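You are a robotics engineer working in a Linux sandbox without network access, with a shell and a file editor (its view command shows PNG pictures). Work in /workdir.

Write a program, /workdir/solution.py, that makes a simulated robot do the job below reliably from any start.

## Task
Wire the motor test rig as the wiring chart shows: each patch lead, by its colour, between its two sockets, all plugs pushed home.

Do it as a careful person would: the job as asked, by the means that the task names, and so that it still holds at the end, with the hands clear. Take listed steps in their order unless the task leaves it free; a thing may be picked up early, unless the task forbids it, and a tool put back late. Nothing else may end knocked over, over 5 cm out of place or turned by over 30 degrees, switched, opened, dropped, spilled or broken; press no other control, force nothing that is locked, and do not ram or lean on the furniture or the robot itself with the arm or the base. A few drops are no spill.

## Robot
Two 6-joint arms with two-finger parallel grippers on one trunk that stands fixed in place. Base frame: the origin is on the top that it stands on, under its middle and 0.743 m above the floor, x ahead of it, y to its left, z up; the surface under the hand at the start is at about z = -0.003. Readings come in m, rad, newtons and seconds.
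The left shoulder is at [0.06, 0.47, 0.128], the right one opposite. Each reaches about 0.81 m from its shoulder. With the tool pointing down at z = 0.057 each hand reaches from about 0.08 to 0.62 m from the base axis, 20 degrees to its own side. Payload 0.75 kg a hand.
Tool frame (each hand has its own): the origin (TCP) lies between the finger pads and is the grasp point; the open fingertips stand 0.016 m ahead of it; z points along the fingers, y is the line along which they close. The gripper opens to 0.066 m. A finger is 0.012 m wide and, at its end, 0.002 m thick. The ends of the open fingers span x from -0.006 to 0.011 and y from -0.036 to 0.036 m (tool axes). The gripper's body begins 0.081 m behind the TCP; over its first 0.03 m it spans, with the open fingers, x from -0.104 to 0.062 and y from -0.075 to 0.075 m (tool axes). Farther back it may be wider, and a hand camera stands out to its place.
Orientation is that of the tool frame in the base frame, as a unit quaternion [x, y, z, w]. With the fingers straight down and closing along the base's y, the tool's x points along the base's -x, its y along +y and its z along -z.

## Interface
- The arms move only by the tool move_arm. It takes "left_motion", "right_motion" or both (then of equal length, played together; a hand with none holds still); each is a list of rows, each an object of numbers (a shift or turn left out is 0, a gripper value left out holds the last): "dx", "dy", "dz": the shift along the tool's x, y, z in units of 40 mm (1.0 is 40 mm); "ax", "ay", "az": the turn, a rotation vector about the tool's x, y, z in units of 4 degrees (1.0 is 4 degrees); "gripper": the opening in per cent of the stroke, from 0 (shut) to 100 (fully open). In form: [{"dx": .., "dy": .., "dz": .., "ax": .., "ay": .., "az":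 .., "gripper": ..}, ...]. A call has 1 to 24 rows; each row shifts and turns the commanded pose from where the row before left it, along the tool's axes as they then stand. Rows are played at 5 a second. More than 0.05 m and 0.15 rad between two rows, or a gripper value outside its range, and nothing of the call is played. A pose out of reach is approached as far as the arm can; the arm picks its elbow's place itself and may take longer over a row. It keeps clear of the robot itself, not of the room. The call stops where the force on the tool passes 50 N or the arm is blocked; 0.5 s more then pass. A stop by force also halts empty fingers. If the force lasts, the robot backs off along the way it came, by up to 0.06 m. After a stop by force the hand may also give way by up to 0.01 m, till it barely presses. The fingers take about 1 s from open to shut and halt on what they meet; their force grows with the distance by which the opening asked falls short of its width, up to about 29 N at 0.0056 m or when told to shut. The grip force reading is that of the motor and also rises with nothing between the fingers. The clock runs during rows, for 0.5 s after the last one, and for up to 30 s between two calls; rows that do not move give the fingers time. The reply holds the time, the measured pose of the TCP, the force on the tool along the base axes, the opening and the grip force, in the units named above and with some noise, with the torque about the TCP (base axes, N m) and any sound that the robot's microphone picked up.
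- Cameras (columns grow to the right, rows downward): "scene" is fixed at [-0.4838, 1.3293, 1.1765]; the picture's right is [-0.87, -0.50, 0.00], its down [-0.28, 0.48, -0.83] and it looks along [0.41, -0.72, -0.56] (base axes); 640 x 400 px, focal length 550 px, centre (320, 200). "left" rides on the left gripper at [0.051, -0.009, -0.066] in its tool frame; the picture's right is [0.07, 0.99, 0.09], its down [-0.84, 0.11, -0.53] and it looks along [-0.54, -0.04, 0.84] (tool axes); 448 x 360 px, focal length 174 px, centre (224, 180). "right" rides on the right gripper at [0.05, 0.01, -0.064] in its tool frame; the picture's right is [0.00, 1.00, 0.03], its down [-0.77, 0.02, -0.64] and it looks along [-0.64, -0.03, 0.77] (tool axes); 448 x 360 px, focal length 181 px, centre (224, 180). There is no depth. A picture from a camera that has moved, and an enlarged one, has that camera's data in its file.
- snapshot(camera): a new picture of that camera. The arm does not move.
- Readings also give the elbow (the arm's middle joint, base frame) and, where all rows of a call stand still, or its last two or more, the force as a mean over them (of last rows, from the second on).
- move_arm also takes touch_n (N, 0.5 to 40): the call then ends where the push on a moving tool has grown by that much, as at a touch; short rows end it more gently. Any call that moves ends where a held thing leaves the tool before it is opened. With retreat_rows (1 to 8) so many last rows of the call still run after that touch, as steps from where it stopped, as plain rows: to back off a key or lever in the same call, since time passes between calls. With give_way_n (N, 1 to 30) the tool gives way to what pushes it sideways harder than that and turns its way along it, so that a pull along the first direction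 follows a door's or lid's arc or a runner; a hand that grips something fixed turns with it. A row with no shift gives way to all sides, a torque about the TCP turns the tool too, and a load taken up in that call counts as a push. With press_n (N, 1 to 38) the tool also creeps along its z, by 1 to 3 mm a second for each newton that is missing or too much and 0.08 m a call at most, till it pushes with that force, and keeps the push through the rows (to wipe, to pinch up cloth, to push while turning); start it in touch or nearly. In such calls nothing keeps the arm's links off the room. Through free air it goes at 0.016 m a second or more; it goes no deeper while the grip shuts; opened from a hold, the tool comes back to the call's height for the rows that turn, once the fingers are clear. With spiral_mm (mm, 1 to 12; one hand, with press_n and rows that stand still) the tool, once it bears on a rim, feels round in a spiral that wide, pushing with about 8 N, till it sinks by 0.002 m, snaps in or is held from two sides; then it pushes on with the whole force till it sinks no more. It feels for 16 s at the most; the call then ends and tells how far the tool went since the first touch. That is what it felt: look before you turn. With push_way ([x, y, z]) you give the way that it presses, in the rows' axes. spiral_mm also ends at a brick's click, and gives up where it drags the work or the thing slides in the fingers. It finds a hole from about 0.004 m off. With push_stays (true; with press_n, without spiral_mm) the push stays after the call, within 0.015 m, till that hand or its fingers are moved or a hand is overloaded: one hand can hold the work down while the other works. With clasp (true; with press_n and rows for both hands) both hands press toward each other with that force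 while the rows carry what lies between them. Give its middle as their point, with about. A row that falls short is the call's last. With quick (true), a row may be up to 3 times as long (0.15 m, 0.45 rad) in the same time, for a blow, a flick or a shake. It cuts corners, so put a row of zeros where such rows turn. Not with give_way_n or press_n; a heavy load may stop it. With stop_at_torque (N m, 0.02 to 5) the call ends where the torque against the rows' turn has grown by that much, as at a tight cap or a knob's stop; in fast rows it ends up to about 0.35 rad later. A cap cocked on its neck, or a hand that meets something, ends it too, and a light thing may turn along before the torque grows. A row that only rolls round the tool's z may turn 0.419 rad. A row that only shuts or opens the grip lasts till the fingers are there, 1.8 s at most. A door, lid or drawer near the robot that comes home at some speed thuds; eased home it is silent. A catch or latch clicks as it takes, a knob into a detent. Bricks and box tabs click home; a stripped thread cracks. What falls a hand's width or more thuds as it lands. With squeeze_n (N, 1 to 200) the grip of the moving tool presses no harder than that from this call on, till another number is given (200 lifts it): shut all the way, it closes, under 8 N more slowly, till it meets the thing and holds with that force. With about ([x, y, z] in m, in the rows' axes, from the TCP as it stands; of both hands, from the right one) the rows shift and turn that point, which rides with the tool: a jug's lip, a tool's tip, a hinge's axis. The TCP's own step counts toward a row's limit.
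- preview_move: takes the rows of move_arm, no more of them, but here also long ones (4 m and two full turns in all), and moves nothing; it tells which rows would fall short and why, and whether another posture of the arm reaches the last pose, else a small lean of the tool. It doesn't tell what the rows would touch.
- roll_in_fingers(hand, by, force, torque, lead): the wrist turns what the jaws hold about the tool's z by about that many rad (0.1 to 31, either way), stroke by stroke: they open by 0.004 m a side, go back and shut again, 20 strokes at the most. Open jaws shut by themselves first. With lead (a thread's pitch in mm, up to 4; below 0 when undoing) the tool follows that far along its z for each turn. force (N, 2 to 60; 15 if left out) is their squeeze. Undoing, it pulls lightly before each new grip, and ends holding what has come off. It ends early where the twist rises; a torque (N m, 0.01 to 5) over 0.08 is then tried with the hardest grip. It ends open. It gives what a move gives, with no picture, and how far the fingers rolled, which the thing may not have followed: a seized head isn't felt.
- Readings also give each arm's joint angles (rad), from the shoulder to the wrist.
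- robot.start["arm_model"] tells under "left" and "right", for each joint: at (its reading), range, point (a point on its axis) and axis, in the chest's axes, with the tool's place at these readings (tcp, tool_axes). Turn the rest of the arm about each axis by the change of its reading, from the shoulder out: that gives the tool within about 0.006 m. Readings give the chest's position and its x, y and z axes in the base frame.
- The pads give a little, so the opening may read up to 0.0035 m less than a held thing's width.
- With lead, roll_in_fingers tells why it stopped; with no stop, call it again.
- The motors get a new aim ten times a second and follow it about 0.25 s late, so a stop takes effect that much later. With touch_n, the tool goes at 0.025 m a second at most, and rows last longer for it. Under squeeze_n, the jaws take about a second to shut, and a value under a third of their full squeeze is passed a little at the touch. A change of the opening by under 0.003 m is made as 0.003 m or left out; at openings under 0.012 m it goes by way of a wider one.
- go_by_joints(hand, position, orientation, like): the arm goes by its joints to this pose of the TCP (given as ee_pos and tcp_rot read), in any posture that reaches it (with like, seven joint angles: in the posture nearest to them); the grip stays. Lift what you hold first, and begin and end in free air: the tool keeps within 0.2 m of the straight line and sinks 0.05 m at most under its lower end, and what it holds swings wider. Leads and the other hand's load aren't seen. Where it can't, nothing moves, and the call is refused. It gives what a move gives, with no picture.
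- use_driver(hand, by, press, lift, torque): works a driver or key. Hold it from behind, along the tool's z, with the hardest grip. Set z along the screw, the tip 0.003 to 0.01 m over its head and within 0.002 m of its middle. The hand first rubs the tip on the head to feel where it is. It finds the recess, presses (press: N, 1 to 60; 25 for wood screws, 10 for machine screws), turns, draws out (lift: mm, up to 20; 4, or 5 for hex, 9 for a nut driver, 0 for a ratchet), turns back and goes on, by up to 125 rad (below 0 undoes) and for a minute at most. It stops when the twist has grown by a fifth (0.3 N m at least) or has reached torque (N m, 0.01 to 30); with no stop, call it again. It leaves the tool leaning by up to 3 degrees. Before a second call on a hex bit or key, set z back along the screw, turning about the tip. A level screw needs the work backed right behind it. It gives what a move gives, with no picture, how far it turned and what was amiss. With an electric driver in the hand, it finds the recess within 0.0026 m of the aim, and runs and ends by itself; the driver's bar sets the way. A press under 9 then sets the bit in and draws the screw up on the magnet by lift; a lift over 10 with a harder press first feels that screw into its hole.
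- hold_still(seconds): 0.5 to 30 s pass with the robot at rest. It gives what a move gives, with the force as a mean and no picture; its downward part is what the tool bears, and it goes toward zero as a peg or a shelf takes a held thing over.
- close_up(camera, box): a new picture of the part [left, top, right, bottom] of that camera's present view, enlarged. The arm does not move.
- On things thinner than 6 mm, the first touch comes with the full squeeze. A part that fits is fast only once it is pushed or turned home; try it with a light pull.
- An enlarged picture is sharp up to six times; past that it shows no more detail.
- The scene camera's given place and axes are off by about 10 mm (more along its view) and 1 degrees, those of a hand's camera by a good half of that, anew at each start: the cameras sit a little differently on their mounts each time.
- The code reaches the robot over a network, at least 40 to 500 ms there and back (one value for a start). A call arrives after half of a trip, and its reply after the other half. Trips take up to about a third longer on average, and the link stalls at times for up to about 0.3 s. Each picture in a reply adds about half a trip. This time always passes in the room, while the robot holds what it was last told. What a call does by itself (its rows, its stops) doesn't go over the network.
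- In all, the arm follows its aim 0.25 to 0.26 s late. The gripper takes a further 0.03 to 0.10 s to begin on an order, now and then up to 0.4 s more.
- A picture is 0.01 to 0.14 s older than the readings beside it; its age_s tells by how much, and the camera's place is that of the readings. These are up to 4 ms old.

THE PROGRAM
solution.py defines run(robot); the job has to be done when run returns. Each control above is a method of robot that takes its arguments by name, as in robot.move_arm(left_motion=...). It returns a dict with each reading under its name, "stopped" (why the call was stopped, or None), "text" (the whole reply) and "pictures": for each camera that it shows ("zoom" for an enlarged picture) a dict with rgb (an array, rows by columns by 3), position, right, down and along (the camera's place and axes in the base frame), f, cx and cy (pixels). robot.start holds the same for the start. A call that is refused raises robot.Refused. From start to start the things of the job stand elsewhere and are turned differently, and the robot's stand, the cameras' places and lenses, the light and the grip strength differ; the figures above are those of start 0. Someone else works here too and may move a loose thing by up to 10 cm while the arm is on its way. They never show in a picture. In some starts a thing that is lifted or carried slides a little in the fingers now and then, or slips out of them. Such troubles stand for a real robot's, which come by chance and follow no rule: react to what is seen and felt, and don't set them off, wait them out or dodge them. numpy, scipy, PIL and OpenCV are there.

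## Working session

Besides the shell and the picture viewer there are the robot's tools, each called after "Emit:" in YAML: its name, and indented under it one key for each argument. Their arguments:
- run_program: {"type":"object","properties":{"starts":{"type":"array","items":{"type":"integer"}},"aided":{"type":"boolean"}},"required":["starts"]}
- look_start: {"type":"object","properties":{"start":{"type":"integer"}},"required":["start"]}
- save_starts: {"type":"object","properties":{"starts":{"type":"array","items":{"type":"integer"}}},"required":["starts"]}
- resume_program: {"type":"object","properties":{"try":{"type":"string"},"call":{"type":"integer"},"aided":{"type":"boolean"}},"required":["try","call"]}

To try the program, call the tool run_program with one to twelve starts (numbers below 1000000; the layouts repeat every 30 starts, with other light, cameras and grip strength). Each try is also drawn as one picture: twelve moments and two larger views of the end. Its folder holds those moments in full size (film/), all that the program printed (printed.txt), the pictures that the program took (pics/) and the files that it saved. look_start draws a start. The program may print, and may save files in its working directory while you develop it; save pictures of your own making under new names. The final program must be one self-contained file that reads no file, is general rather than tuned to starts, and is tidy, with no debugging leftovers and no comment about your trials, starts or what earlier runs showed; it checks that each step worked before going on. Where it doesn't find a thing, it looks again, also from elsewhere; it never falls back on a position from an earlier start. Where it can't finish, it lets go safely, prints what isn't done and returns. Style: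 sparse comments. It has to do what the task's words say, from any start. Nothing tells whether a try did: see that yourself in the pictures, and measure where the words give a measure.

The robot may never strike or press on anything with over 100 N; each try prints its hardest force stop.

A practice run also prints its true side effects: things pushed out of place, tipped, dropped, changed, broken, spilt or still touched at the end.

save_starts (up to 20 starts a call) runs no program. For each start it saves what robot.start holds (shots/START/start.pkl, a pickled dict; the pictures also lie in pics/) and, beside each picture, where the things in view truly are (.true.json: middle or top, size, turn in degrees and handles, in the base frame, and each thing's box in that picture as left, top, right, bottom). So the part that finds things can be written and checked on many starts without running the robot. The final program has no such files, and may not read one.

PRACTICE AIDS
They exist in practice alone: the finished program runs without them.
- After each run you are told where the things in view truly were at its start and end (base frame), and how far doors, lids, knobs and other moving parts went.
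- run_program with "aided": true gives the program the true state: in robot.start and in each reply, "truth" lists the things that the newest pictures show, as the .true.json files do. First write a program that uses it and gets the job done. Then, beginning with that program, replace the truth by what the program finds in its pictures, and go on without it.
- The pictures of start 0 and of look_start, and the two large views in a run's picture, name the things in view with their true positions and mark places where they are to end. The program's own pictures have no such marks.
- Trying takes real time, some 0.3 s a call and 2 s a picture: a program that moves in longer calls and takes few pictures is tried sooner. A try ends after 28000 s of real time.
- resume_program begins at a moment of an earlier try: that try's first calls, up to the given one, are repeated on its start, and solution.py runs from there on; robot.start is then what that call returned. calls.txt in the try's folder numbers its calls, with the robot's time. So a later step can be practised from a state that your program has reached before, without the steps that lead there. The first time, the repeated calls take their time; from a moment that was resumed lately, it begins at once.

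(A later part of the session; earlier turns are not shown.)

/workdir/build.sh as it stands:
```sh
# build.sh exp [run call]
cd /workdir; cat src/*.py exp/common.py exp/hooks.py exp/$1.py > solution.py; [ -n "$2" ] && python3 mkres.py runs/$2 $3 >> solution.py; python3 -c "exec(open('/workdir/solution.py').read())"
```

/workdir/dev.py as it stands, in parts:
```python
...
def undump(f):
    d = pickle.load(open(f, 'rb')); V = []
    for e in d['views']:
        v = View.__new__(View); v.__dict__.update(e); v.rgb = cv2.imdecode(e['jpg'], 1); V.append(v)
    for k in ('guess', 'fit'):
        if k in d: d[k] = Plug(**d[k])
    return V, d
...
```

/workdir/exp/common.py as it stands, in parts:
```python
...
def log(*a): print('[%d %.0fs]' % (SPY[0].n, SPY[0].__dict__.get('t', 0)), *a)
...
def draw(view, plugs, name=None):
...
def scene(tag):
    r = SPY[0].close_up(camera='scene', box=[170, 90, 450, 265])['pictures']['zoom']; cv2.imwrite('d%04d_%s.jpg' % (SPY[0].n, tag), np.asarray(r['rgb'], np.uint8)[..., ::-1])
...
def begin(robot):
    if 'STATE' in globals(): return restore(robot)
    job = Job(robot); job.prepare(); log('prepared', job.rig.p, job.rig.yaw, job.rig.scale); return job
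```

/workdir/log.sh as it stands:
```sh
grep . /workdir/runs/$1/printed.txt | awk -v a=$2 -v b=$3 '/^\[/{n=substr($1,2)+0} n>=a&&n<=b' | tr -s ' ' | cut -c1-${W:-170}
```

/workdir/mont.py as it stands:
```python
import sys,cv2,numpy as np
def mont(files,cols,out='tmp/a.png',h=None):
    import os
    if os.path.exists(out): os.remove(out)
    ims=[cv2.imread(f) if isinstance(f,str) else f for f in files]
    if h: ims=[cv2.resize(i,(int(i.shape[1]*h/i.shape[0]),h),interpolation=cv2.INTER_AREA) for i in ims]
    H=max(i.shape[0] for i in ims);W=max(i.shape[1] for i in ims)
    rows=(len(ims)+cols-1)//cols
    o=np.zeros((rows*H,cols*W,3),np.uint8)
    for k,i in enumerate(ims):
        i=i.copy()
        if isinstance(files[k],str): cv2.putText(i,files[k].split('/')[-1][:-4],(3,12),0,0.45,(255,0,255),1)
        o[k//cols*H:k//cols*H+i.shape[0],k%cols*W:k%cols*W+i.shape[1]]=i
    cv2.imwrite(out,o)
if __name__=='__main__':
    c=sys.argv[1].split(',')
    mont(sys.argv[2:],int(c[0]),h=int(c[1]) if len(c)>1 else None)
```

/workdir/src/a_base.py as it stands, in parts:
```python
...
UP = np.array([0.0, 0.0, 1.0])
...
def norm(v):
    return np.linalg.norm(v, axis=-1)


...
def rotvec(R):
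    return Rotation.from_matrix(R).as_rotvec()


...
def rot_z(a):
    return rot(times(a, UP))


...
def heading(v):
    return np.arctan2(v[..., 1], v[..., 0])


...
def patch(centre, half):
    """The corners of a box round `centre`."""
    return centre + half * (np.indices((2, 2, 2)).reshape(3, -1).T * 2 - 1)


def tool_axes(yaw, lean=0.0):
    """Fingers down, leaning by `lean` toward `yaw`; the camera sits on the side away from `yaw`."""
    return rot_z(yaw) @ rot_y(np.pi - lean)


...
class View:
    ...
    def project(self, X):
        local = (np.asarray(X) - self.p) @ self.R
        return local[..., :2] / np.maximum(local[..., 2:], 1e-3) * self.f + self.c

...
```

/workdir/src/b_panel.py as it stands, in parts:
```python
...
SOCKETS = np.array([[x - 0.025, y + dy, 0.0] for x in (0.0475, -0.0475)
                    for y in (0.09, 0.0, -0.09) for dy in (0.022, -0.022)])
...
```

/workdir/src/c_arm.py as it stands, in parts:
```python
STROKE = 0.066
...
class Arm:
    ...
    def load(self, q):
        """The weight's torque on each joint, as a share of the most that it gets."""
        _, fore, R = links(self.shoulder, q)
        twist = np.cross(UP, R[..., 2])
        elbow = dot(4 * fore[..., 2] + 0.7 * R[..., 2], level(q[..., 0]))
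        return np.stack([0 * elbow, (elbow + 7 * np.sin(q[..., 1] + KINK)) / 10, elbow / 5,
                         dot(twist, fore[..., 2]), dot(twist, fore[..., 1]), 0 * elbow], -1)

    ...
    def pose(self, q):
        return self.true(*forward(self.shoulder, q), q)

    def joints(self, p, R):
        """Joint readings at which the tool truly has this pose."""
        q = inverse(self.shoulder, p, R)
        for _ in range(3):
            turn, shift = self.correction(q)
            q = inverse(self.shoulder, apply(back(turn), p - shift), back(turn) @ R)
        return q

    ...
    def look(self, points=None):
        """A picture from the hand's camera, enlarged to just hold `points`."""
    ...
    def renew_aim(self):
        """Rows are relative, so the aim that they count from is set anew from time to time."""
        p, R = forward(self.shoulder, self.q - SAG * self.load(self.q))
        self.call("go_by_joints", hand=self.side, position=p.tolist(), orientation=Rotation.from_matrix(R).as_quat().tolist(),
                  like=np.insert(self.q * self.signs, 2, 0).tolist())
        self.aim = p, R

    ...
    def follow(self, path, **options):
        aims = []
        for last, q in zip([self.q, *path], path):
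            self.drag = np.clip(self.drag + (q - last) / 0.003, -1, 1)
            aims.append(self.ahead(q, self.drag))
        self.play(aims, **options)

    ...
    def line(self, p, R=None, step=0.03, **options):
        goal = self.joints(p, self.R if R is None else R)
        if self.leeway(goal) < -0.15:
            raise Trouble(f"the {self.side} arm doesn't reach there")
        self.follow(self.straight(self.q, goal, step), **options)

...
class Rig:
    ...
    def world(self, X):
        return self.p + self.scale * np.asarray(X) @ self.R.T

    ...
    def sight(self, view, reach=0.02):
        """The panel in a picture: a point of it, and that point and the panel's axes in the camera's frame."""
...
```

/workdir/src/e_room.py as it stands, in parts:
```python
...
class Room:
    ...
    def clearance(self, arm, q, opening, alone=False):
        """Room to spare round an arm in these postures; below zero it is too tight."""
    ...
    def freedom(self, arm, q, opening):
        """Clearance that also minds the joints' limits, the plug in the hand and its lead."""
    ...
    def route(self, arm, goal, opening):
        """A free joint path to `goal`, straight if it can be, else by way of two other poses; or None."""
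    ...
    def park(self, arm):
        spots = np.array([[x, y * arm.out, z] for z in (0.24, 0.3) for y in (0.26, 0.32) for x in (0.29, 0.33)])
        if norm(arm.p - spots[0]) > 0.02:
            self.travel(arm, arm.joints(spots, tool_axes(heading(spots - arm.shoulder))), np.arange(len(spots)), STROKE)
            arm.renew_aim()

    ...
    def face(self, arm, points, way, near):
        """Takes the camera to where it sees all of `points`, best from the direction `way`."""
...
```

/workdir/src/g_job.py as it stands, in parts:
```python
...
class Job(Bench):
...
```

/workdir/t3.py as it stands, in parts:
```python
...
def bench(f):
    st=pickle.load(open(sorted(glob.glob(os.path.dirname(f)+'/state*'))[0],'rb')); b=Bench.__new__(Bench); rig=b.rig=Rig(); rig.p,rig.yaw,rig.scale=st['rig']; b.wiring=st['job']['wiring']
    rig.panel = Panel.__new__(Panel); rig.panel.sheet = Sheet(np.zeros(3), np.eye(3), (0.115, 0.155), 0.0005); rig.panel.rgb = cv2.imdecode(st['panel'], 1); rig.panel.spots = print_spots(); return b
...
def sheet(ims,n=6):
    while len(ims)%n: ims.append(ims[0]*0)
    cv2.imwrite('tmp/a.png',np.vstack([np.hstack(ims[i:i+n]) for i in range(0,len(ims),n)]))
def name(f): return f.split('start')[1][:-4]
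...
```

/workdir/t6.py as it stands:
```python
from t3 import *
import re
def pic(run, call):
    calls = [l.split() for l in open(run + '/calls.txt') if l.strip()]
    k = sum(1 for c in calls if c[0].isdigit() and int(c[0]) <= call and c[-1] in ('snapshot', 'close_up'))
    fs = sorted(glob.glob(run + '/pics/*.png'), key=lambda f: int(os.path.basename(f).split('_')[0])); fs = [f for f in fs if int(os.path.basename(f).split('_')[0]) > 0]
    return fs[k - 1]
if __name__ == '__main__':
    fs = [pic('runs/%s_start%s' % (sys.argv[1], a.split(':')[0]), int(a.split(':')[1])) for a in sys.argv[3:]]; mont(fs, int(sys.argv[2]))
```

View /workdir/tmp/a.png

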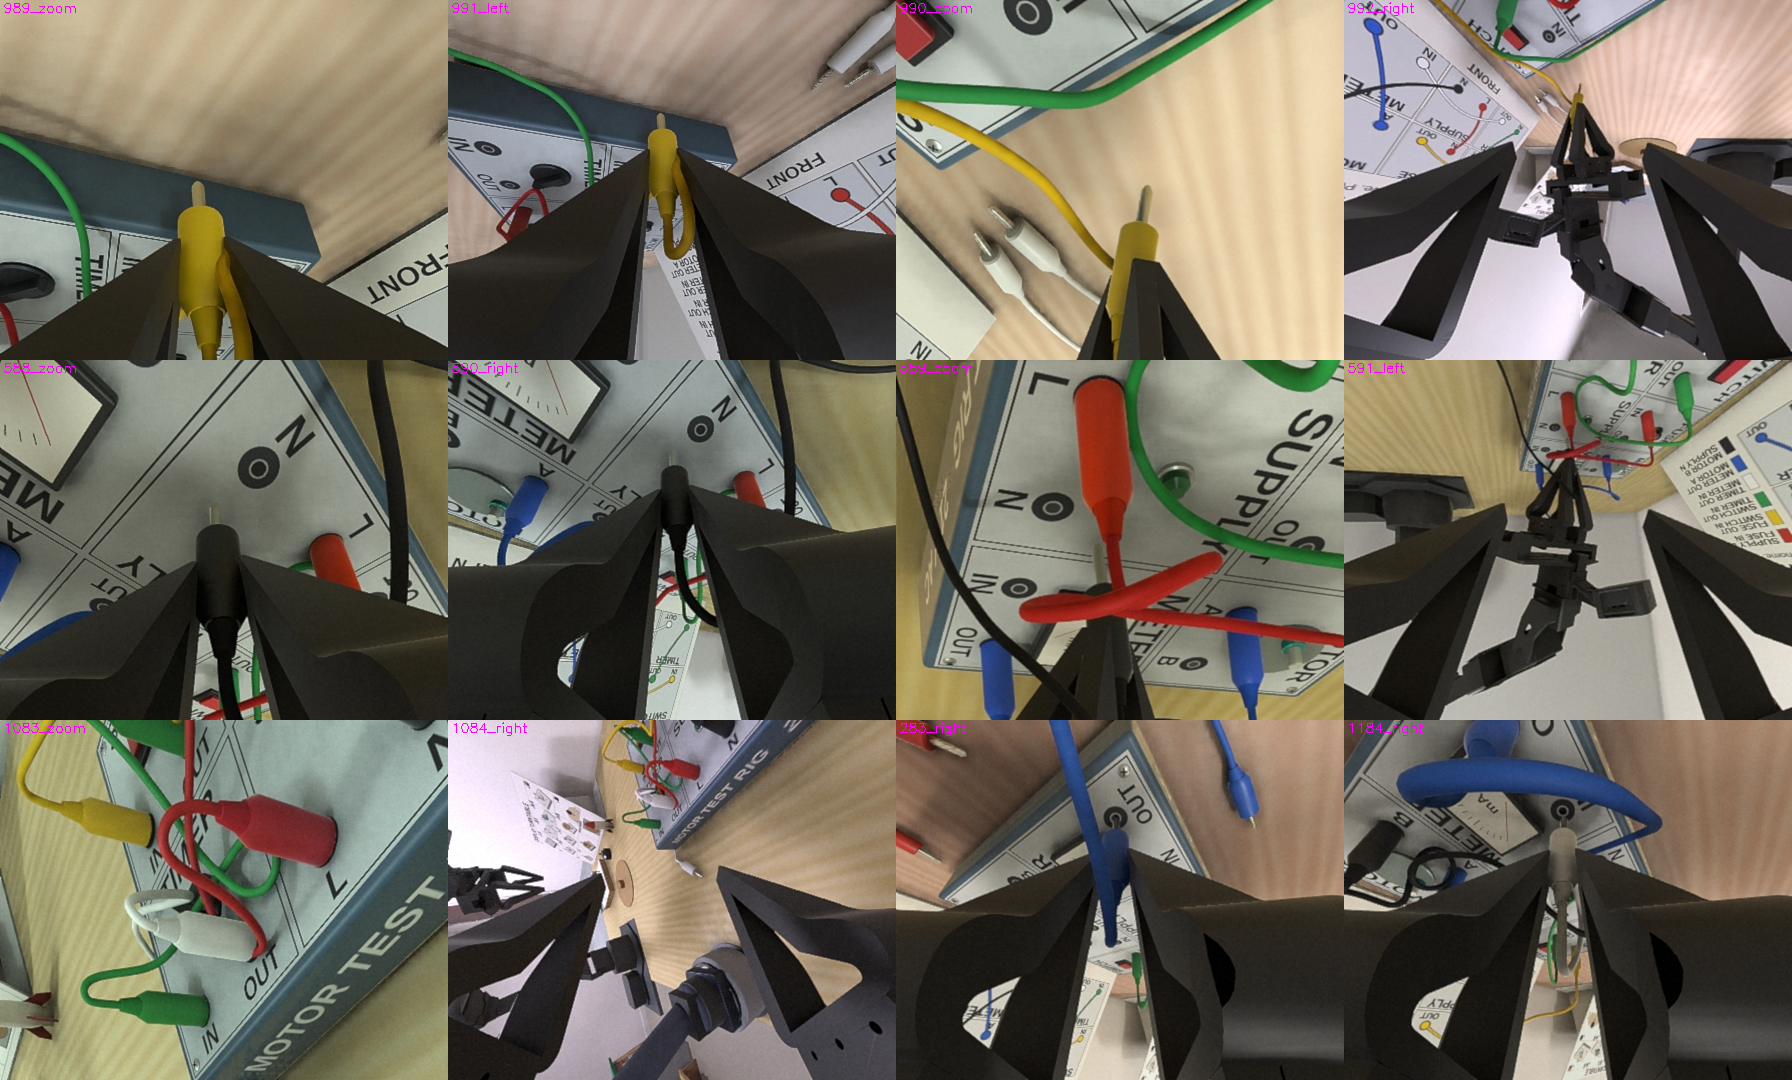

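```bash
cd /workdir && cat > t7.py <<'EOF'
import glob, pickle, sys, numpy as np
for d in sorted(glob.glob(f'runs/{sys.argv[1]}*')):
    last = None; out = []
    for f in sorted(glob.glob(d + '/state*')):
        s = pickle.load(open(f, 'rb')); p, yaw, _ = s['rig']
        if last is not None and np.abs(p - last[0]).max() > 0.0015: out.append('%d: %s %.1f°' % (s['n'], (1000 * (p - last[0])[:2]).round(), np.degrees(yaw - last[1])))
        last = p, yaw
    print(d[5:], '; '.join(out))
EOF
python3 t7.py 03; sh log.sh 032_start11 482 538 | cut -c1-140; ./py t6.py 032 4 11:522 11:526 11:527 7:921 7:922 4:466 4:472 4:473
```

```text
[482 925s] upright 2 2 h -0.2 0.78
[482 925s] PLUG_IN 9 black
[486 936s] survey [ 0.201 -0.184 -0. ] ['black [ 0.201 -0.18 -0. ] [0.04 1. 0.04] 0.62']
[486 936s] pick left black [ 0.201 -0.18 -0. ] [0.04 1. 0.04] 0.62 tilt -0 beta -121 along -0.0040
[491 949s] fit pick black [ 0.2 -0.18 0.001] [0.03 1. 0.03] 0.61 moved [-0.7 0. 1. ]
[504 965s] shut left 0.011 33.5
[509 976s] trailed [ 0.198 -0.04 -0.006]
[510 976s] held meet left face [-0.8 -0.2 10.4] beta -119.6 wy -0.009 score 0.77
[510 976s] pass options 1279 cost -0.80 black [ 0.272 -0.049 0.138] [ 0.88 0.45 -0.13] 0.77
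[512 981s] held meet left face [-1.9 0.9 10.2] beta -120.5 wy -0.002 score 0.75
[516 991s] held meet left face [-1.2 -0.5 9.6] beta -120.0 wy -0.003 score 0.74
[524 1002s] shut right 0.011 32.5
[528 1005s] held hand_over right face [ 7.4 0.4 29.3] beta 17.0 wy 0.021 score 0.61
[537 1023s] reg right FAIL
[538 1023s] reg left FAIL
[538 1023s] TROUBLE the rig isn't seen where it was ['connect', 'plug_in', 'enter', 'socket_views']
black lead: the rig isn't seen where it wasTraceback (most recent call last):
  File "/workdir/t7.py", line 5, in <module>
    s = pickle.load(open(f, 'rb')); p, yaw, _ = s['rig']
EOFError: Ran out of input
```

View /workdir/tmp/a.png

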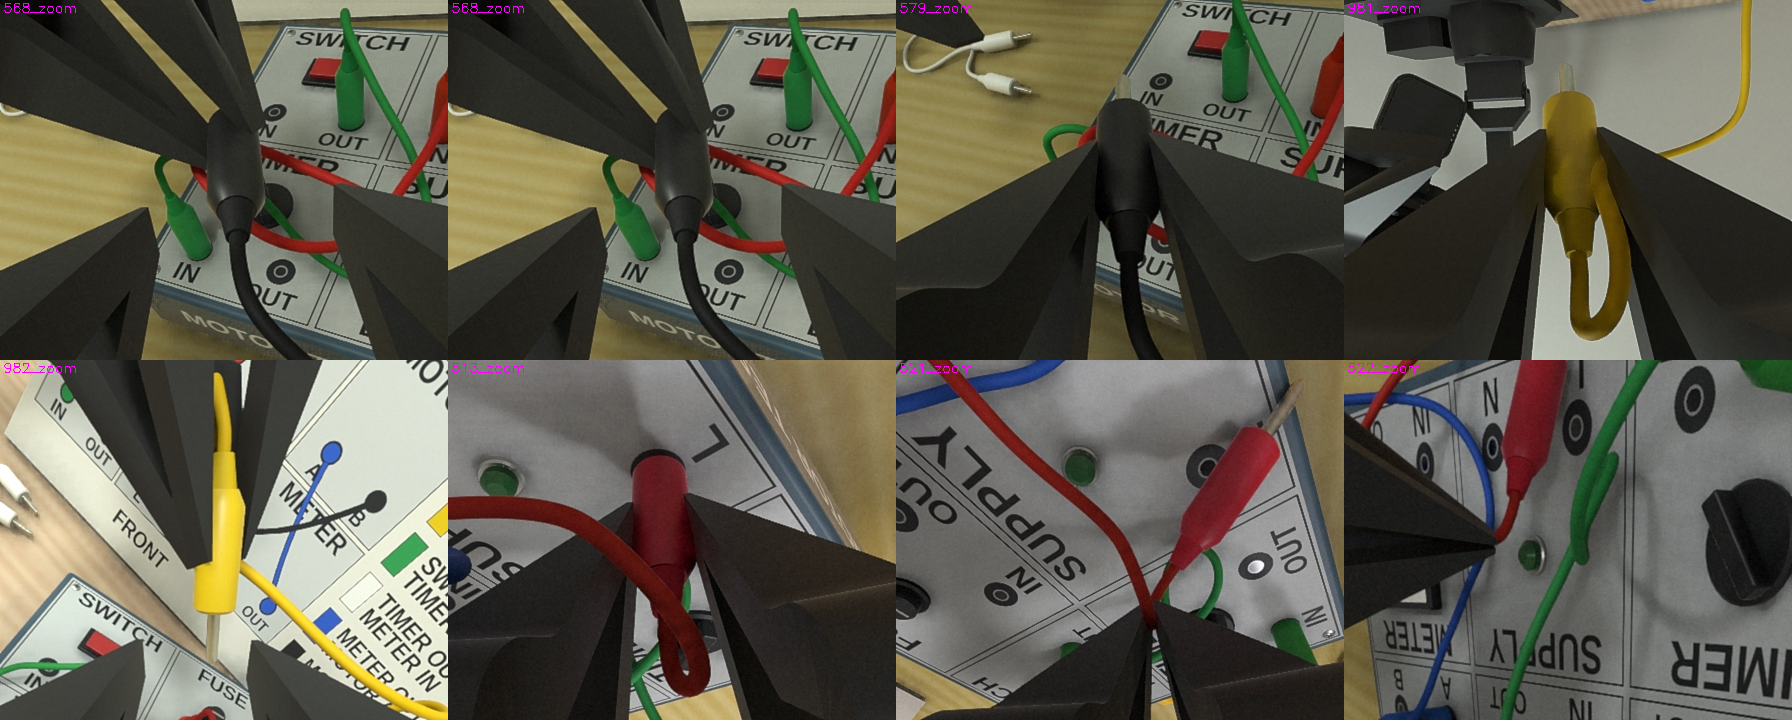

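```bash
cd /workdir && sed -i 's/    for f in sorted(glob.glob(d + .\/state\*.)):/    for f in [g for g in sorted(glob.glob(d + "\/state*")) if __import__("os").path.getsize(g)]:/' t7.py && python3 t7.py 03; cat > t8.py <<'EOF'
from t6 import *
# where the rig is seen in the pictures of a range of calls
run = 'runs/%s_start%s' % (sys.argv[1], sys.argv[2]); lo, hi = int(sys.argv[3]), int(sys.argv[4])
sf = [f for f in sorted(glob.glob(run + '/state*')) if int(f[-8:-4]) <= lo][-1]; st = pickle.load(open(sf, 'rb')); b = bench(sf); b.rig.p, b.rig.yaw, _ = st['rig']
for f in sorted(glob.glob(run + '/v*.pkl')):
    if lo <= int(f.split('/v')[1][:4]) <= hi:
        for v in undump(f)[0]:
            s = b.rig.sight(v, 0.08)
            if s: print(name(f), (1000 * (v.p + b.rig.scale * v.R @ s[2] - b.rig.world(s[1]))).round(1))
EOF
./py t8.py 032 11 470 560; ./py t8.py 032 7 850 935;  ./py t8.py 032 3 680 860
```

```text
030_start17 
030_start3 
030_start8 
031_start17 
031_start3 
031_start8 
032_start0 
032_start1 
032_start10 
032_start11 549: [-13.  -3.] -4.9°
032_start17 518: [-63.   8.] 16.4°; 646: [125359. 204288.] 0.0°
032_start2 159: [0. 3.] -0.0°; 923: [ 0. -2.] 0.1°; 1420: [-2.  3.] -0.5°
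032_start3 744: [-5. -5.] 2.5°
032_start4 484: [-28.  -7.] 6.4°
032_start5 
032_start6 332: [-98.  88.] -6.5°; 435: [-79.   6.] -16.1°
032_start7 212: [-10.  18.] -0.1°; 432: [ 3. -3.] 0.9°; 957: [ 51. -62.] 17.7°
032_start9 968: [ 3. -1.] -0.5°; 991: [-29.  35.] 0.3°
11/v0482_upright [-0. -0. -0.]
11/v0482_upright [-0. -0. -0.]
11/v0510_meet [-8.4 -3.2 -0.3]
11/v0512_meet [-17.9  -1.4  -0.3]
11/v0516_meet [-6.6 -6.4  0. ]
11/v0516_meet [-17.9  -1.4  -0.3]
11/v0528_hand_over [-7.1 -5.4  0.3]
11/v0528_hand_over [-19.2  -3.4  -2.5]
7/v0864_upright [ 0. -0.  0.]
7/v0864_upright [-0. -0. -0.]
7/v0908_meet [ 34320.   -3638.9 -37702.3]
3/v0684_upright [-0. -0. -0.]
3/v0684_upright [-0.  0.  0.]
3/v0811_meet [-2.7 -4.4 -0.3]
3/v0815_meet [-2.7 -4.4 -0.3]
3/v0824_hand_over [-1.8 -5.3 -0.2]
3/v0832_enter [-1.2 -5.   0.2]
3/v0832_enter [-1.1 -3.6  0. ]
3/v0838_enter [-1.2 -4.9  0.2]
3/v0838_enter [-1.1 -3.6  0. ]
3/v0849_upright [-2.6 -3.3  0. ]
3/v0849_upright [-1.2 -3.6  0. ]
```

```bash
cd /workdir && cat > t8.py <<'EOF'
from t6 import *
# draws the rig's believed outline into the dumped pictures of a range of calls
ims = []
for a in sys.argv[2:]:
    s, r = a.split(':'); run = 'runs/%s_start%s' % (sys.argv[1], s); lo, hi = map(int, r.split('-'))
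    sf = [f for f in sorted(glob.glob(run + '/state*')) if int(f[-8:-4]) <= lo][-1]; st = pickle.load(open(sf, 'rb')); b = bench(sf); b.rig.p, b.rig.yaw, _ = st['rig']
    for f in sorted(glob.glob(run + '/v*.pkl')):
        if lo <= int(f.split('/v')[1][:4]) <= hi:
            V = undump(f)[0]
            for v in V[:1 if 'pick' in f or 'meet' in f else 2]:
                im = v.rgb[..., ::-1].copy(); C = np.array([[-.1, -.14, 0], [-.1, .14, 0], [.1, .14, 0], [.1, -.14, 0]])
                for x in v.project(b.rig.world(np.vstack([SOCKETS] + [np.linspace(C[i], C[i - 1], 40) for i in range(4)]))):
                    if np.abs(x).max() < 3000: cv2.circle(im, tuple(int(k) for k in x), 3, (255, 0, 255), -1)
                im = cv2.resize(im, (310, 250)); cv2.putText(im, name(f), (2, 12), 0, 0.45, (0, 255, 255)); ims.append(im)
sheet(ims, 6)
EOF
./py t8.py 032 7:864-930 11:482-510
```

```text
(no output)
```

View /workdir/tmp/a.png

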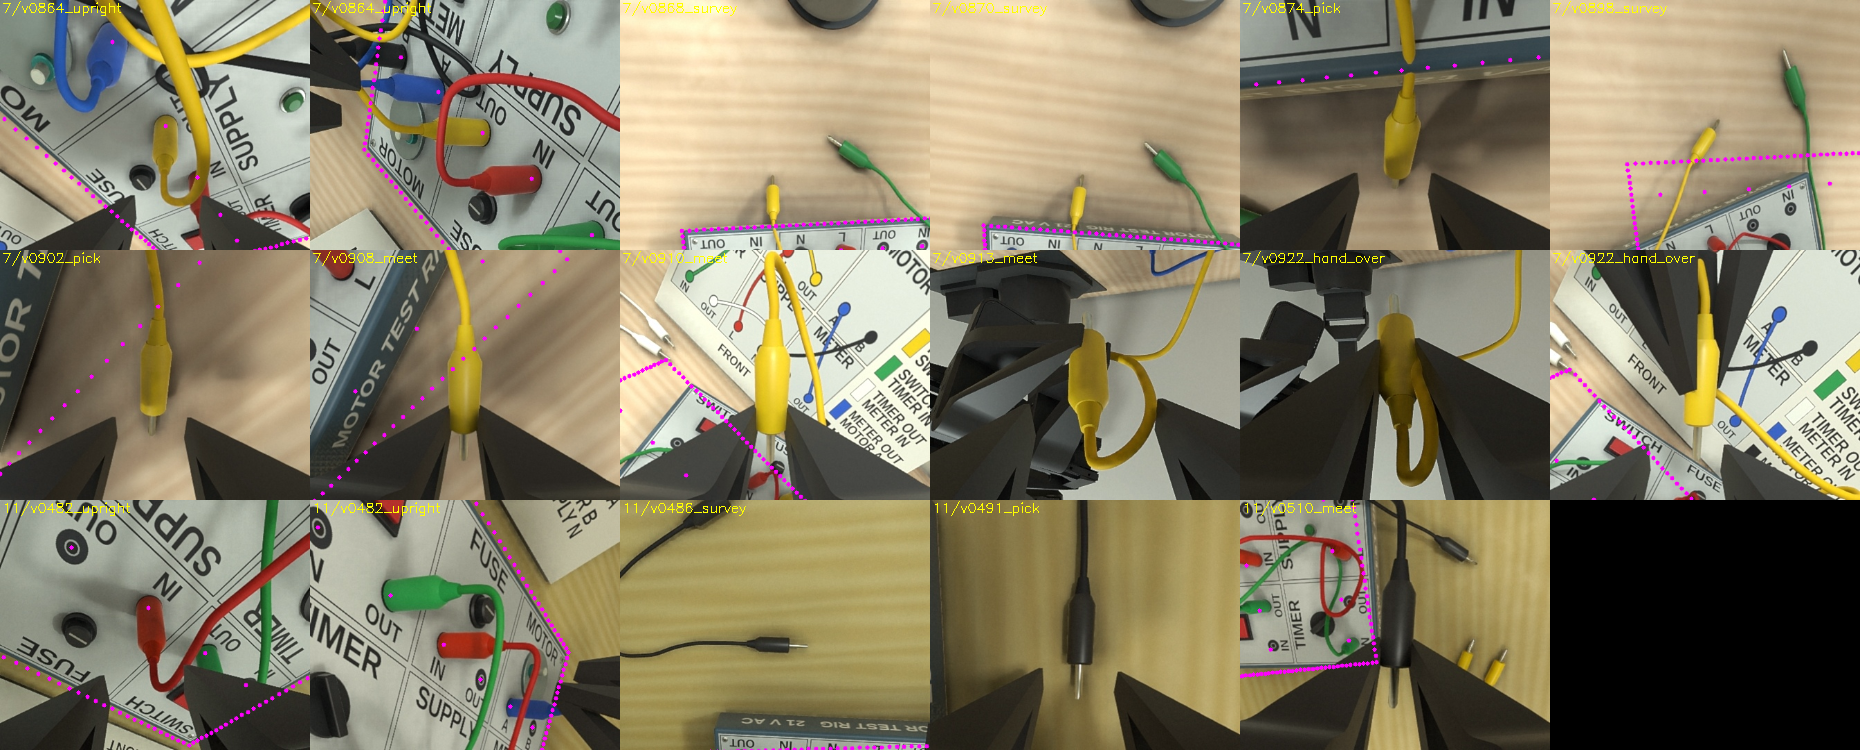

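```bash
cd /workdir && sed -n '886,897p' runs/032_start7/calls.txt | tr '\n' ';'; echo; sed -n '1208,1219p' runs/032_start3/calls.txt | tr '\n' ';'; cat mkres.py; cat > exp/h1.py <<'EOF'
def main(robot):
    job = begin(robot); arm = job.right
    spot = np.array([0.29, -0.26, 0.24]); path = job.room.route(arm, arm.joints(spot, tool_axes(heading(spot - arm.shoulder))), STROKE)
    log(arm.pose(path)[0], job.room.freedom(arm, path, STROKE).min(0))
    pts = patch(np.array([0.24, -0.12, 0.09]), (0.08, 0.11, 0.09))
    job.room.face(job.left, pts, (-0.1, 1, 0.45), 0.33)
    for i in range(0, len(path) + 1, max(len(path) // 7, 1)):
        draw(job.left.look(pts), [], 'a')
        part = path[i:i + max(len(path) // 7, 1)]
        if len(part): arm.follow(part, opening=STROKE)
EOF
```

```text
886 1659.3 s move_arm;887 1660.4 s move_arm;888 1661.6 s move_arm;889 1661.8 s close_up;890 1663.3 s move_arm;891 1665.9 s move_arm;892 1671.5 s move_arm;893 1672.5 s move_arm;894 1673.4 s go_by_joints;895 1676.5 s move_arm;896 1676.7 s close_up;897 1678.9 s move_arm;
1208 2241.1 s close_up;1209 2246.0 s move_arm;1210 2247.0 s go_by_joints;1211 2248.9 s move_arm;1212 2252.7 s move_arm;1213 2258.5 s move_arm;1214 2260.8 s move_arm;1215 2264.7 s move_arm;1216 2265.8 s go_by_joints;1217 2269.1 s move_arm;1218 2269.5 s close_up;1219 2272.7 s move_arm;import sys,pickle,base64,zlib,numpy as np,re,os
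run=sys.argv[1]; s=int(re.search(r'start(\d+)',run).group(1))
d=pickle.load(open(f'shots/{s}/start.pkl','rb'))
for p in d['pictures'].values(): p['rgb']=np.zeros_like(p['rgb'])
print('import base64,zlib\nSTART=pickle.loads(zlib.decompress(base64.b64decode(%r)))'%base64.b64encode(zlib.compress(pickle.dumps(d))))
print('STATE=pickle.loads(base64.b64decode(%r))'%base64.b64encode(open(run+'/state%04d.pkl'%int(sys.argv[2]),'rb').read()))
```

```bash
cd /workdir && sh build.sh h1 032_start7 864
```

```text
(no output)
```

Emit:
resume_program:
  try: "runs/032_start7"
  call: 891
  aided: true

```text
start 7: the program ran to its end; ended at 1688 s after 19 calls; force stops 1, the hardest at 50 N; side effects: none; picture: runs/033_start7/film.png
truly, at the start (base frame, m): red patch lead middle [0.37, -0.312, 0.001]; red banana plug middle [0.344, -0.216, 0.004], turned 9.0 degrees; red banana plug middle [0.4, -0.215, 0.004], turned -14.0 degrees; yellow patch lead middle [0.317, 0.222, 0.001]; yellow banana plug middle [0.234, 0.168, 0.004], turned -60.0 degrees; yellow banana plug middle [0.28, 0.133, 0.004], turned -12.0 degrees; green patch lead middle [0.468, -0.35, 0.001]; green banana plug middle [0.473, -0.235, 0.004], turned -27.0 degrees; green banana plug middle [0.534, -0.299, 0.004], turned 5.0 degrees; white patch lead middle [0.456, 0.271, 0.001]; white banana plug middle [0.455, 0.168, 0.004], turned 14.0 degrees; white banana plug middle [0.484, 0.185, 0.004], turned -4.0 degrees; blue patch lead middle [0.349, 0.262, 0.002]; blue banana plug middle [0.324, 0.179, 0.005], turned 6.0 degrees; blue banana plug middle [0.37, 0.154, 0.004], turned 6.0 degrees; black patch lead middle [0.221, -0.347, 0.001]
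truly, at the end (base frame, m): red patch lead middle [0.292, 0.02, 0.083]; red banana plug middle [0.351, -0.003, 0.055], turned 165.0 degrees; red banana plug middle [0.255, -0.002, 0.055], turned 119.0 degrees; yellow patch lead middle [0.303, -0.077, 0.092]; yellow banana plug middle [0.35, -0.048, 0.055], turned 34.0 degrees; yellow banana plug middle [0.199, -0.068, 0.017], turned -18.0 degrees; green patch lead middle [0.272, 0.079, 0.064]; green banana plug middle [0.352, 0.043, 0.055], turned -100.0 degrees; green banana plug middle [0.16, 0.018, 0.006], turned -12.0 degrees; white patch lead middle [0.456, 0.271, 0.001]; white banana plug middle [0.455, 0.168, 0.004], turned 14.0 degrees; white banana plug middle [0.484, 0.185, 0.004], turned -4.0 degrees; blue patch lead middle [0.315, -0.143, 0.078]; blue banana plug middle [0.253, -0.137, 0.056], turned -55.0 degrees; blue banana plug middle [0.349, -0.094, 0.055], turned -121.0 degrees; black patch lead middle [0.314, -0.08, 0.081]
```

```bash
cd /workdir; d=$(ls -d runs/* | tail -1); grep . $d/printed.txt | head -40 | tr -s ' ' | tr '\n' ' '; python3 mont.py 4 $d/d*_a.jpg
```

```text
[867 1669s] [[ 0.203 -0.044 0.099]  [ 0.207 -0.055 0.106]  [ 0.211 -0.066 0.113]  [ 0.216 -0.076 0.12 ]  [ 0.22 -0.087 0.127]  [ 0.224 -0.098 0.134]  [ 0.229 -0.109 0.141]  [ 0.233 -0.12 0.148]  [ 0.238 -0.13 0.155]  [ 0.242 -0.141 0.162]  [ 0.246 -0.152 0.169]  [ 0.251 -0.163 0.176]  [ 0.255 -0.174 0.183]  [ 0.259 -0.184 0.19 ]  [ 0.264 -0.195 0.198]  [ 0.268 -0.206 0.205]  [ 0.273 -0.217 0.212]  [ 0.277 -0.228 0.219]  [ 0.281 -0.238 0.226]  [ 0.286 -0.249 0.233]  [ 0.29 -0.26 0.24 ]] [0.028 0.027 0.018 0.017 0.025 0.037 0.05 0.048 0.05 0.057 0.066 0.069 0.064 0.059 0.055 0.051 0.047 0.044 0.042 0.04 0.038] 
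```

View /workdir/tmp/a.png

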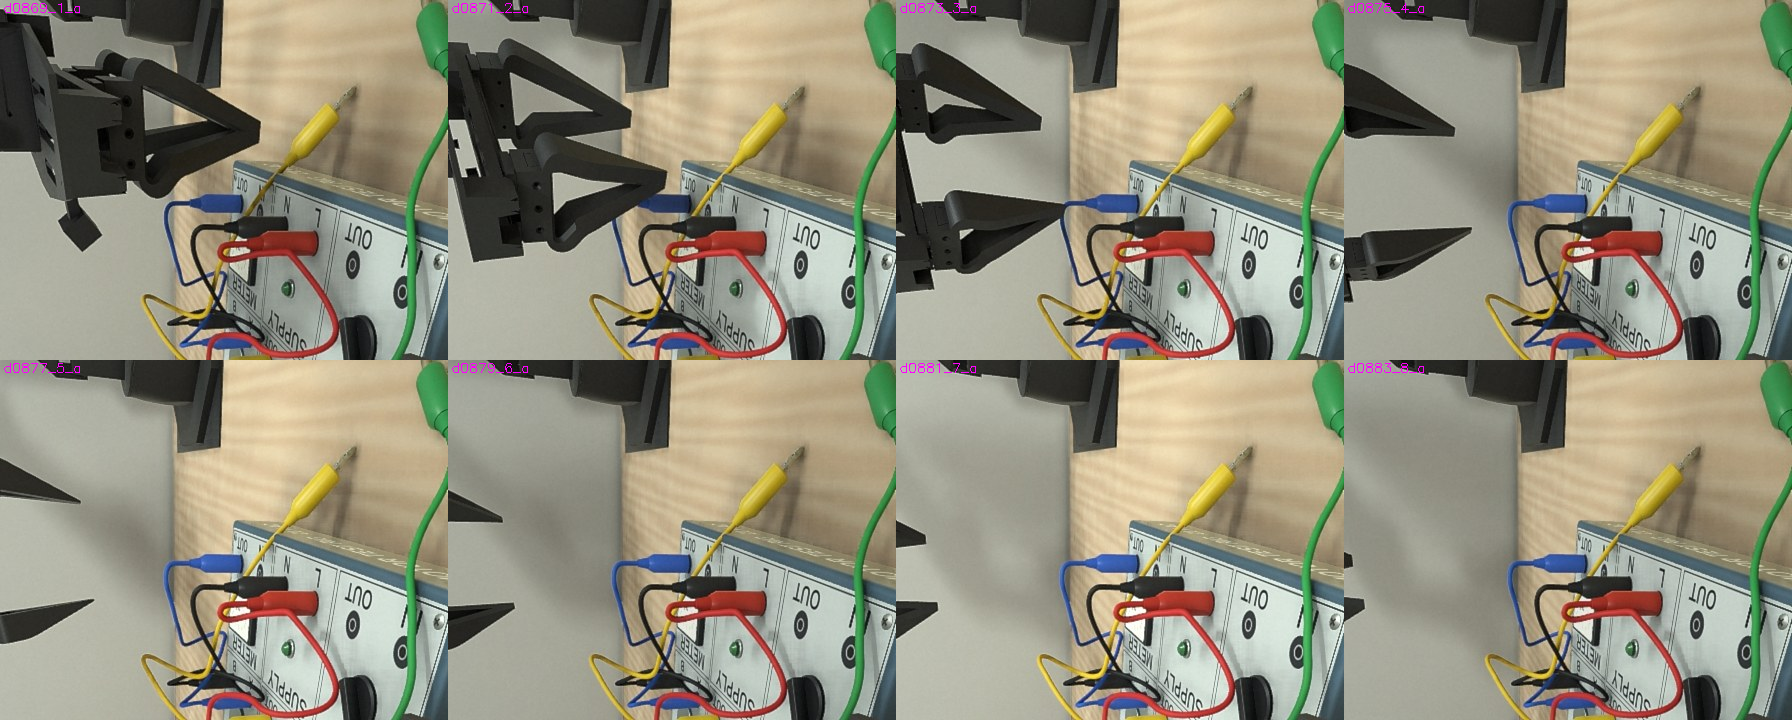

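```bash
cd /workdir && ./py t6.py 032 3 7:889 7:896 7:939 3:1208 3:1218 3:1223; sh log.sh 032_start7 870 890 | cut -c1-150
```

```text
[870 1631s] survey [ 0.151 -0.07 -0.001] ['yellow [ 0.201 -0.065 0.005] [-0.99 0.08 0.06] 0.63']
[870 1631s] pick right yellow [ 0.201 -0.065 0.005] [-0.99 0.08 0.06] 0.63 tilt 0 beta -106 along -0.0040
[874 1642s] fit pick yellow [ 0.199 -0.066 0.019] [-0.78 0.12 -0.61] 0.59 moved [ 0.2 -0.6 5.9]
[881 1651s] unsettled [ 4.2 19.4 23.5]
[887 1660s] unsettled [-1. 19.1 19.8]
[888 1662s] shut right 0.0 25.9
[888 1662s] TROUBLE the right hand missed the plug ['connect', 'plug_in', 'pick', 'take_hold']
yellow lead: the right hand missed the plug
```

View /workdir/tmp/a.png

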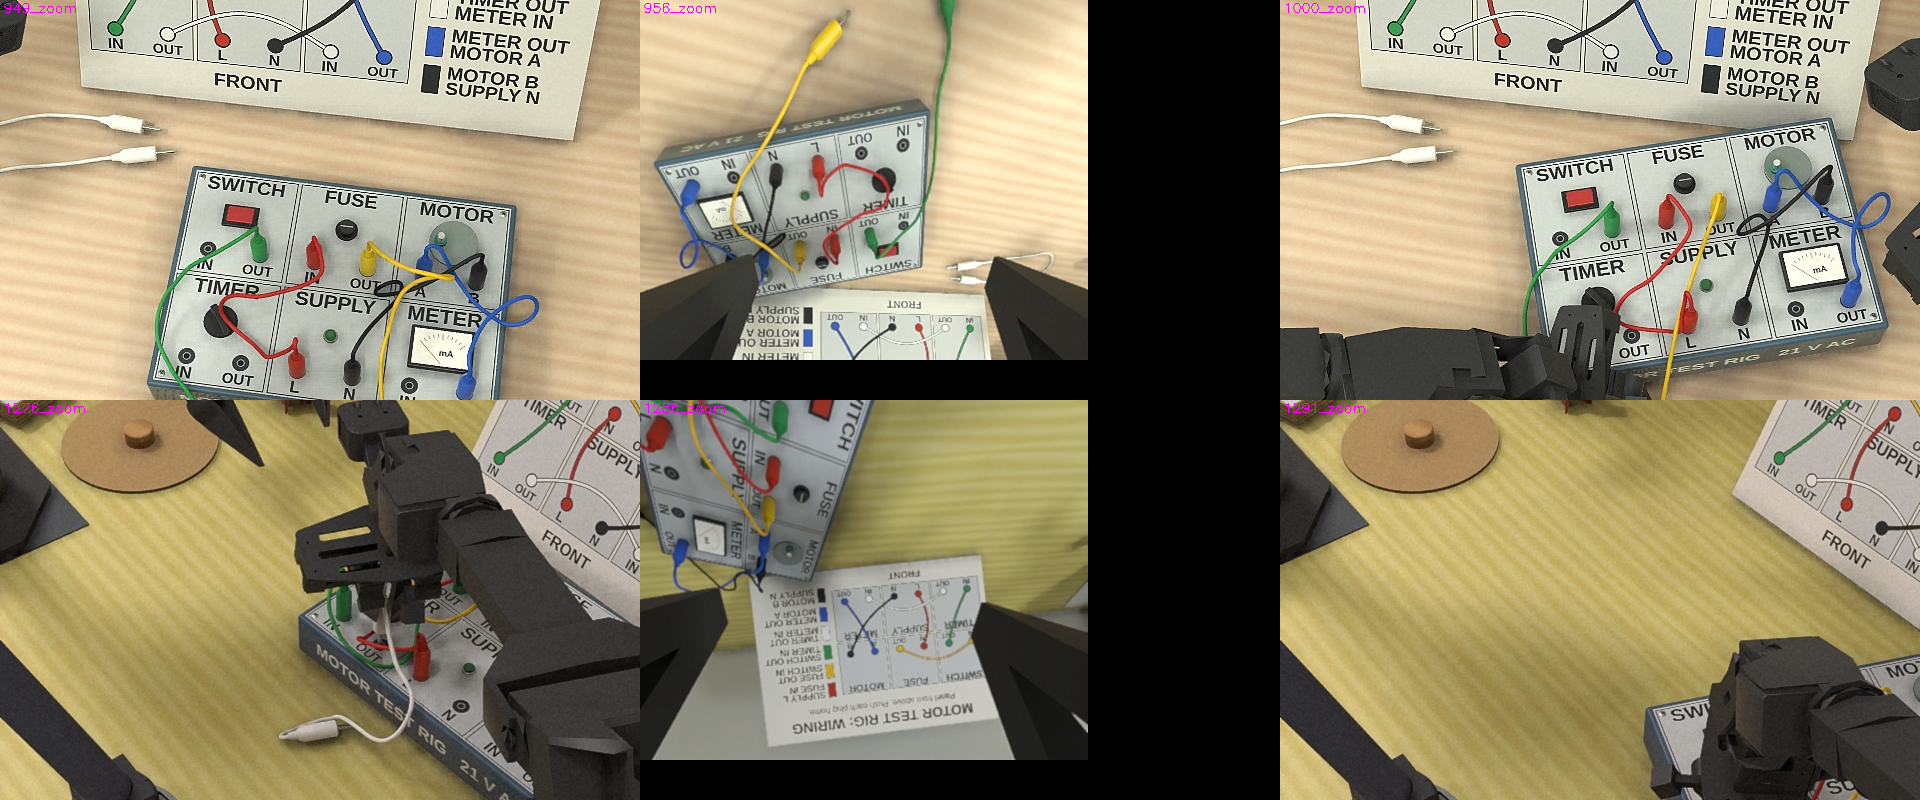

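```bash
cd /workdir && cat > exp/h2.py <<'EOF'
def main(robot):
    job = Job(robot); arm = job.right
    def tell(tag):
        log(tag, 'off', (1000 * (arm.raw[0] - arm.aim[0])).round(), np.degrees(norm(rotvec(arm.aim[1].T @ arm.raw[1]))).round(1), 'clear %.3f' % job.room.clearance(arm, arm.q, 0.02, True),
            [l[:230] for l in arm.reply['text'].split('\n') if l and not l.startswith(('left_', 'right_', 'chest', 'time'))])
    job.rig.p[0] = 0.45
    for a in job.arms: a.renew_aim(); job.room.park(a)
    p = np.array([0.19, -0.065, 0.07])
    R = lambda lean: tool_axes(-0.15, lean) @ rot_z(np.pi)
    arm.line(p + 0.15 * UP, R(0.2), opening=0.02); tell('over')
    for lean in (0.2, 0.35, 0.5, 0.65, 0.8, 0.93, 0.93, 0.2):
        arm.line(p, R(lean)); tell('lean %.2f' % lean)
    arm.renew_aim(); tell('renewed'); scene('a')
EOF
sh build.sh h2
```

```text
(no output)
```

Emit:
run_program:
  starts: [7]
  aided: true

```text
start 7: the program ran to its end; ended at 29 s after 17 calls; force stops 0; side effects: none; picture: runs/034_start7/film.png
truly, at the start (base frame, m): red patch lead middle [0.37, -0.312, 0.001]; red banana plug middle [0.344, -0.216, 0.004], turned 9.0 degrees; red banana plug middle [0.4, -0.215, 0.004], turned -14.0 degrees; yellow patch lead middle [0.317, 0.222, 0.001]; yellow banana plug middle [0.234, 0.168, 0.004], turned -60.0 degrees; yellow banana plug middle [0.28, 0.133, 0.004], turned -12.0 degrees; green patch lead middle [0.468, -0.35, 0.001]; green banana plug middle [0.473, -0.235, 0.004], turned -27.0 degrees; green banana plug middle [0.534, -0.299, 0.004], turned 5.0 degrees; white patch lead middle [0.456, 0.271, 0.001]; white banana plug middle [0.455, 0.168, 0.004], turned 14.0 degrees; white banana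 plug middle [0.484, 0.185, 0.004], turned -4.0 degrees; blue patch lead middle [0.349, 0.262, 0.002]; blue banana plug middle [0.324, 0.179, 0.005], turned 6.0 degrees; blue banana plug middle [0.37, 0.154, 0.004], turned 6.0 degrees; black patch lead middle [0.221, -0.347, 0.001]
truly, at the end (base frame, m): red patch lead middle [0.37, -0.312, 0.001]; red banana plug middle [0.344, -0.216, 0.004], turned 9.0 degrees; red banana plug middle [0.4, -0.215, 0.004], turned -14.0 degrees; yellow patch lead middle [0.317, 0.222, 0.001]; yellow banana plug middle [0.234, 0.168, 0.004], turned -60.0 degrees; yellow banana plug middle [0.28, 0.133, 0.004], turned -12.0 degrees; green patch lead middle [0.468, -0.35, 0.001]; green banana plug middle [0.473, -0.235, 0.004], turned -27.0 degrees; green banana plug middle [0.534, -0.299, 0.004], turned 5.0 degrees; white patch lead middle [0.456, 0.271, 0.001]; white banana plug middle [0.455, 0.168, 0.004], turned 14.0 degrees; white banana plug middle [0.484, 0.185, 0.004], turned -4.0 degrees; blue patch lead middle [0.349, 0.262, 0.002]; blue banana plug middle [0.324, 0.179, 0.005], turned 6.0 degrees; blue banana plug middle [0.37, 0.154, 0.004], turned 6.0 degrees; black patch lead middle [0.221, -0.347, 0.001]
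```

```bash
cd /workdir && d=$(ls -d runs/* | tail -1); grep . $d/printed.txt | head -40
```

```text
[7 14s] over off [ 1. -3. -8.] 1.3 clear 0.082 ["right joints allow a turn about the tool's z of: [4.712, -1.396]"]
[8 17s] lean 0.20 off [ 1. -3. -2.] 0.8 clear 0.050 ["right joints allow a turn about the tool's z of: [4.538, -1.396]"]
[9 18s] lean 0.35 off [ 1. -2. -3.] 0.6 clear 0.034 ["right joints allow a turn about the tool's z of: [4.363, -1.571]"]
[10 19s] lean 0.50 off [ 0. -1. -4.] 0.5 clear 0.020 ["right joints allow a turn about the tool's z of: [4.189, -1.745]"]
[11 21s] lean 0.65 off [ 1. -2. -4.] 0.6 clear 0.002 ["right joints allow a turn about the tool's z of: [4.189, -1.92]"]
[12 22s] lean 0.80 off [ 0. -1. -4.] 0.6 clear -0.013 ["right joints allow a turn about the tool's z of: [4.014, -1.92]"]
[13 24s] lean 0.93 off [ 1. -3. -5.] 1.2 clear -0.021 ["right joints allow a turn about the tool's z of: [3.84, -2.094]"]
[14 25s] lean 0.93 off [ 1. -3. -5.] 1.2 clear -0.021 ["right joints allow a turn about the tool's z of: [3.84, -2.094]"]
[15 27s] lean 0.20 off [ -1.  -2. -13.] 1.9 clear 0.049 ["right joints allow a turn about the tool's z of: [4.538, -1.396]"]
[16 28s] renewed off [-1. -3. -9.] 1.4 clear 0.049 []
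```

```bash
cd /workdir && sed -i 's/p = np.array(\[0.19, -0.065, 0.07\])/p = np.array([0.175, -0.063, 0.03])/; s/(0.2, 0.35, 0.5, 0.65, 0.8, 0.93, 0.93, 0.2)/(0.2, 0.4, 0.55, 0.7, 0.82, 0.93, 0.93, 0.2)/; s/(.left_., .right_., /("left_", "right_", "right joints", /' exp/h2.py && sh build.sh h2
```

```text
(no output)
```

Emit:
run_program:
  starts: [7]
  aided: true

```text
start 7: the program ran to its end; ended at 30 s after 17 calls; force stops 0; side effects: none; picture: runs/035_start7/film.png
truly, at the start (base frame, m): red patch lead middle [0.37, -0.312, 0.001]; red banana plug middle [0.344, -0.216, 0.004], turned 9.0 degrees; red banana plug middle [0.4, -0.215, 0.004], turned -14.0 degrees; yellow patch lead middle [0.317, 0.222, 0.001]; yellow banana plug middle [0.234, 0.168, 0.004], turned -60.0 degrees; yellow banana plug middle [0.28, 0.133, 0.004], turned -12.0 degrees; green patch lead middle [0.468, -0.35, 0.001]; green banana plug middle [0.473, -0.235, 0.004], turned -27.0 degrees; green banana plug middle [0.534, -0.299, 0.004], turned 5.0 degrees; white patch lead middle [0.456, 0.271, 0.001]; white banana plug middle [0.455, 0.168, 0.004], turned 14.0 degrees; white banana plug middle [0.484, 0.185, 0.004], turned -4.0 degrees; blue patch lead middle [0.349, 0.262, 0.002]; blue banana plug middle [0.324, 0.179, 0.005], turned 6.0 degrees; blue banana plug middle [0.37, 0.154, 0.004], turned 6.0 degrees; black patch lead middle [0.221, -0.347, 0.001]
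truly, at the end (base frame, m): red patch lead middle [0.37, -0.312, 0.001]; red banana plug middle [0.344, -0.216, 0.004], turned 9.0 degrees; red banana plug middle [0.4, -0.215, 0.004], turned -14.0 degrees; yellow patch lead middle [0.317, 0.222, 0.001]; yellow banana plug middle [0.234, 0.168, 0.004], turned -60.0 degrees; yellow banana plug middle [0.28, 0.133, 0.004], turned -12.0 degrees; green patch lead middle [0.468, -0.35, 0.001]; green banana plug middle [0.473, -0.235, 0.004], turned -27.0 degrees; green banana plug middle [0.534, -0.299, 0.004], turned 5.0 degrees; white patch lead middle [0.456, 0.271, 0.001]; white banana plug middle [0.455, 0.168, 0.004], turned 14.0 degrees; white banana plug middle [0.484, 0.185, 0.004], turned -4.0 degrees; blue patch lead middle [0.349, 0.262, 0.002]; blue banana plug middle [0.324, 0.179, 0.005], turned 6.0 degrees; blue banana plug middle [0.37, 0.154, 0.004], turned 6.0 degrees; black patch lead middle [0.221, -0.347, 0.001]
```

```bash
cd /workdir && d=$(ls -d runs/* | tail -1); grep . $d/printed.txt | head -40
```

```text
[7 14s] over off [ 0. -3. -8.] 1.5 clear 0.058 []
[8 16s] lean 0.20 off [-1. -2. -3.] 0.6 clear 0.021 []
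[9 18s] lean 0.40 off [-0. -1. -3.] 0.6 clear -0.004 []
[10 19s] lean 0.55 off [ 0. -2. -4.] 6.5 clear -0.009 ["right hand out of reach, approached as far as the arm can: row 2 (row 2: the arm would meet the robot's body; short by 0.001 m and 0.07 rad)"]
[11 20s] lean 0.70 off [-0. -1. -4.] 15.2 clear -0.009 ["right hand out of reach, approached as far as the arm can: row 2 (row 2: the arm would meet the robot's body; short by 0.0 m and 0.07 rad)"]
[12 22s] lean 0.82 off [0. 5. 1.] 22.0 clear -0.009 ["right hand out of reach, approached as far as the arm can: row 5 (row 5: the arm would meet the robot's body; short by 0.001 m and 0.087 rad)"]
[13 24s] lean 0.93 off [1. 5. 2.] 28.3 clear -0.010 ["right hand out of reach, approached as far as the arm can: row 6 (row 6: the arm would meet the robot's body; short by 0.002 m and 0.105 rad)"]
[14 26s] lean 0.93 off [ 1.  3. -8.] 28.3 clear -0.015 []
[15 29s] lean 0.20 off [ 3.  5. -4.] 28.0 clear 0.026 []
[16 30s] renewed off [ -1.  -5. -10.] 1.7 clear 0.026 []
```

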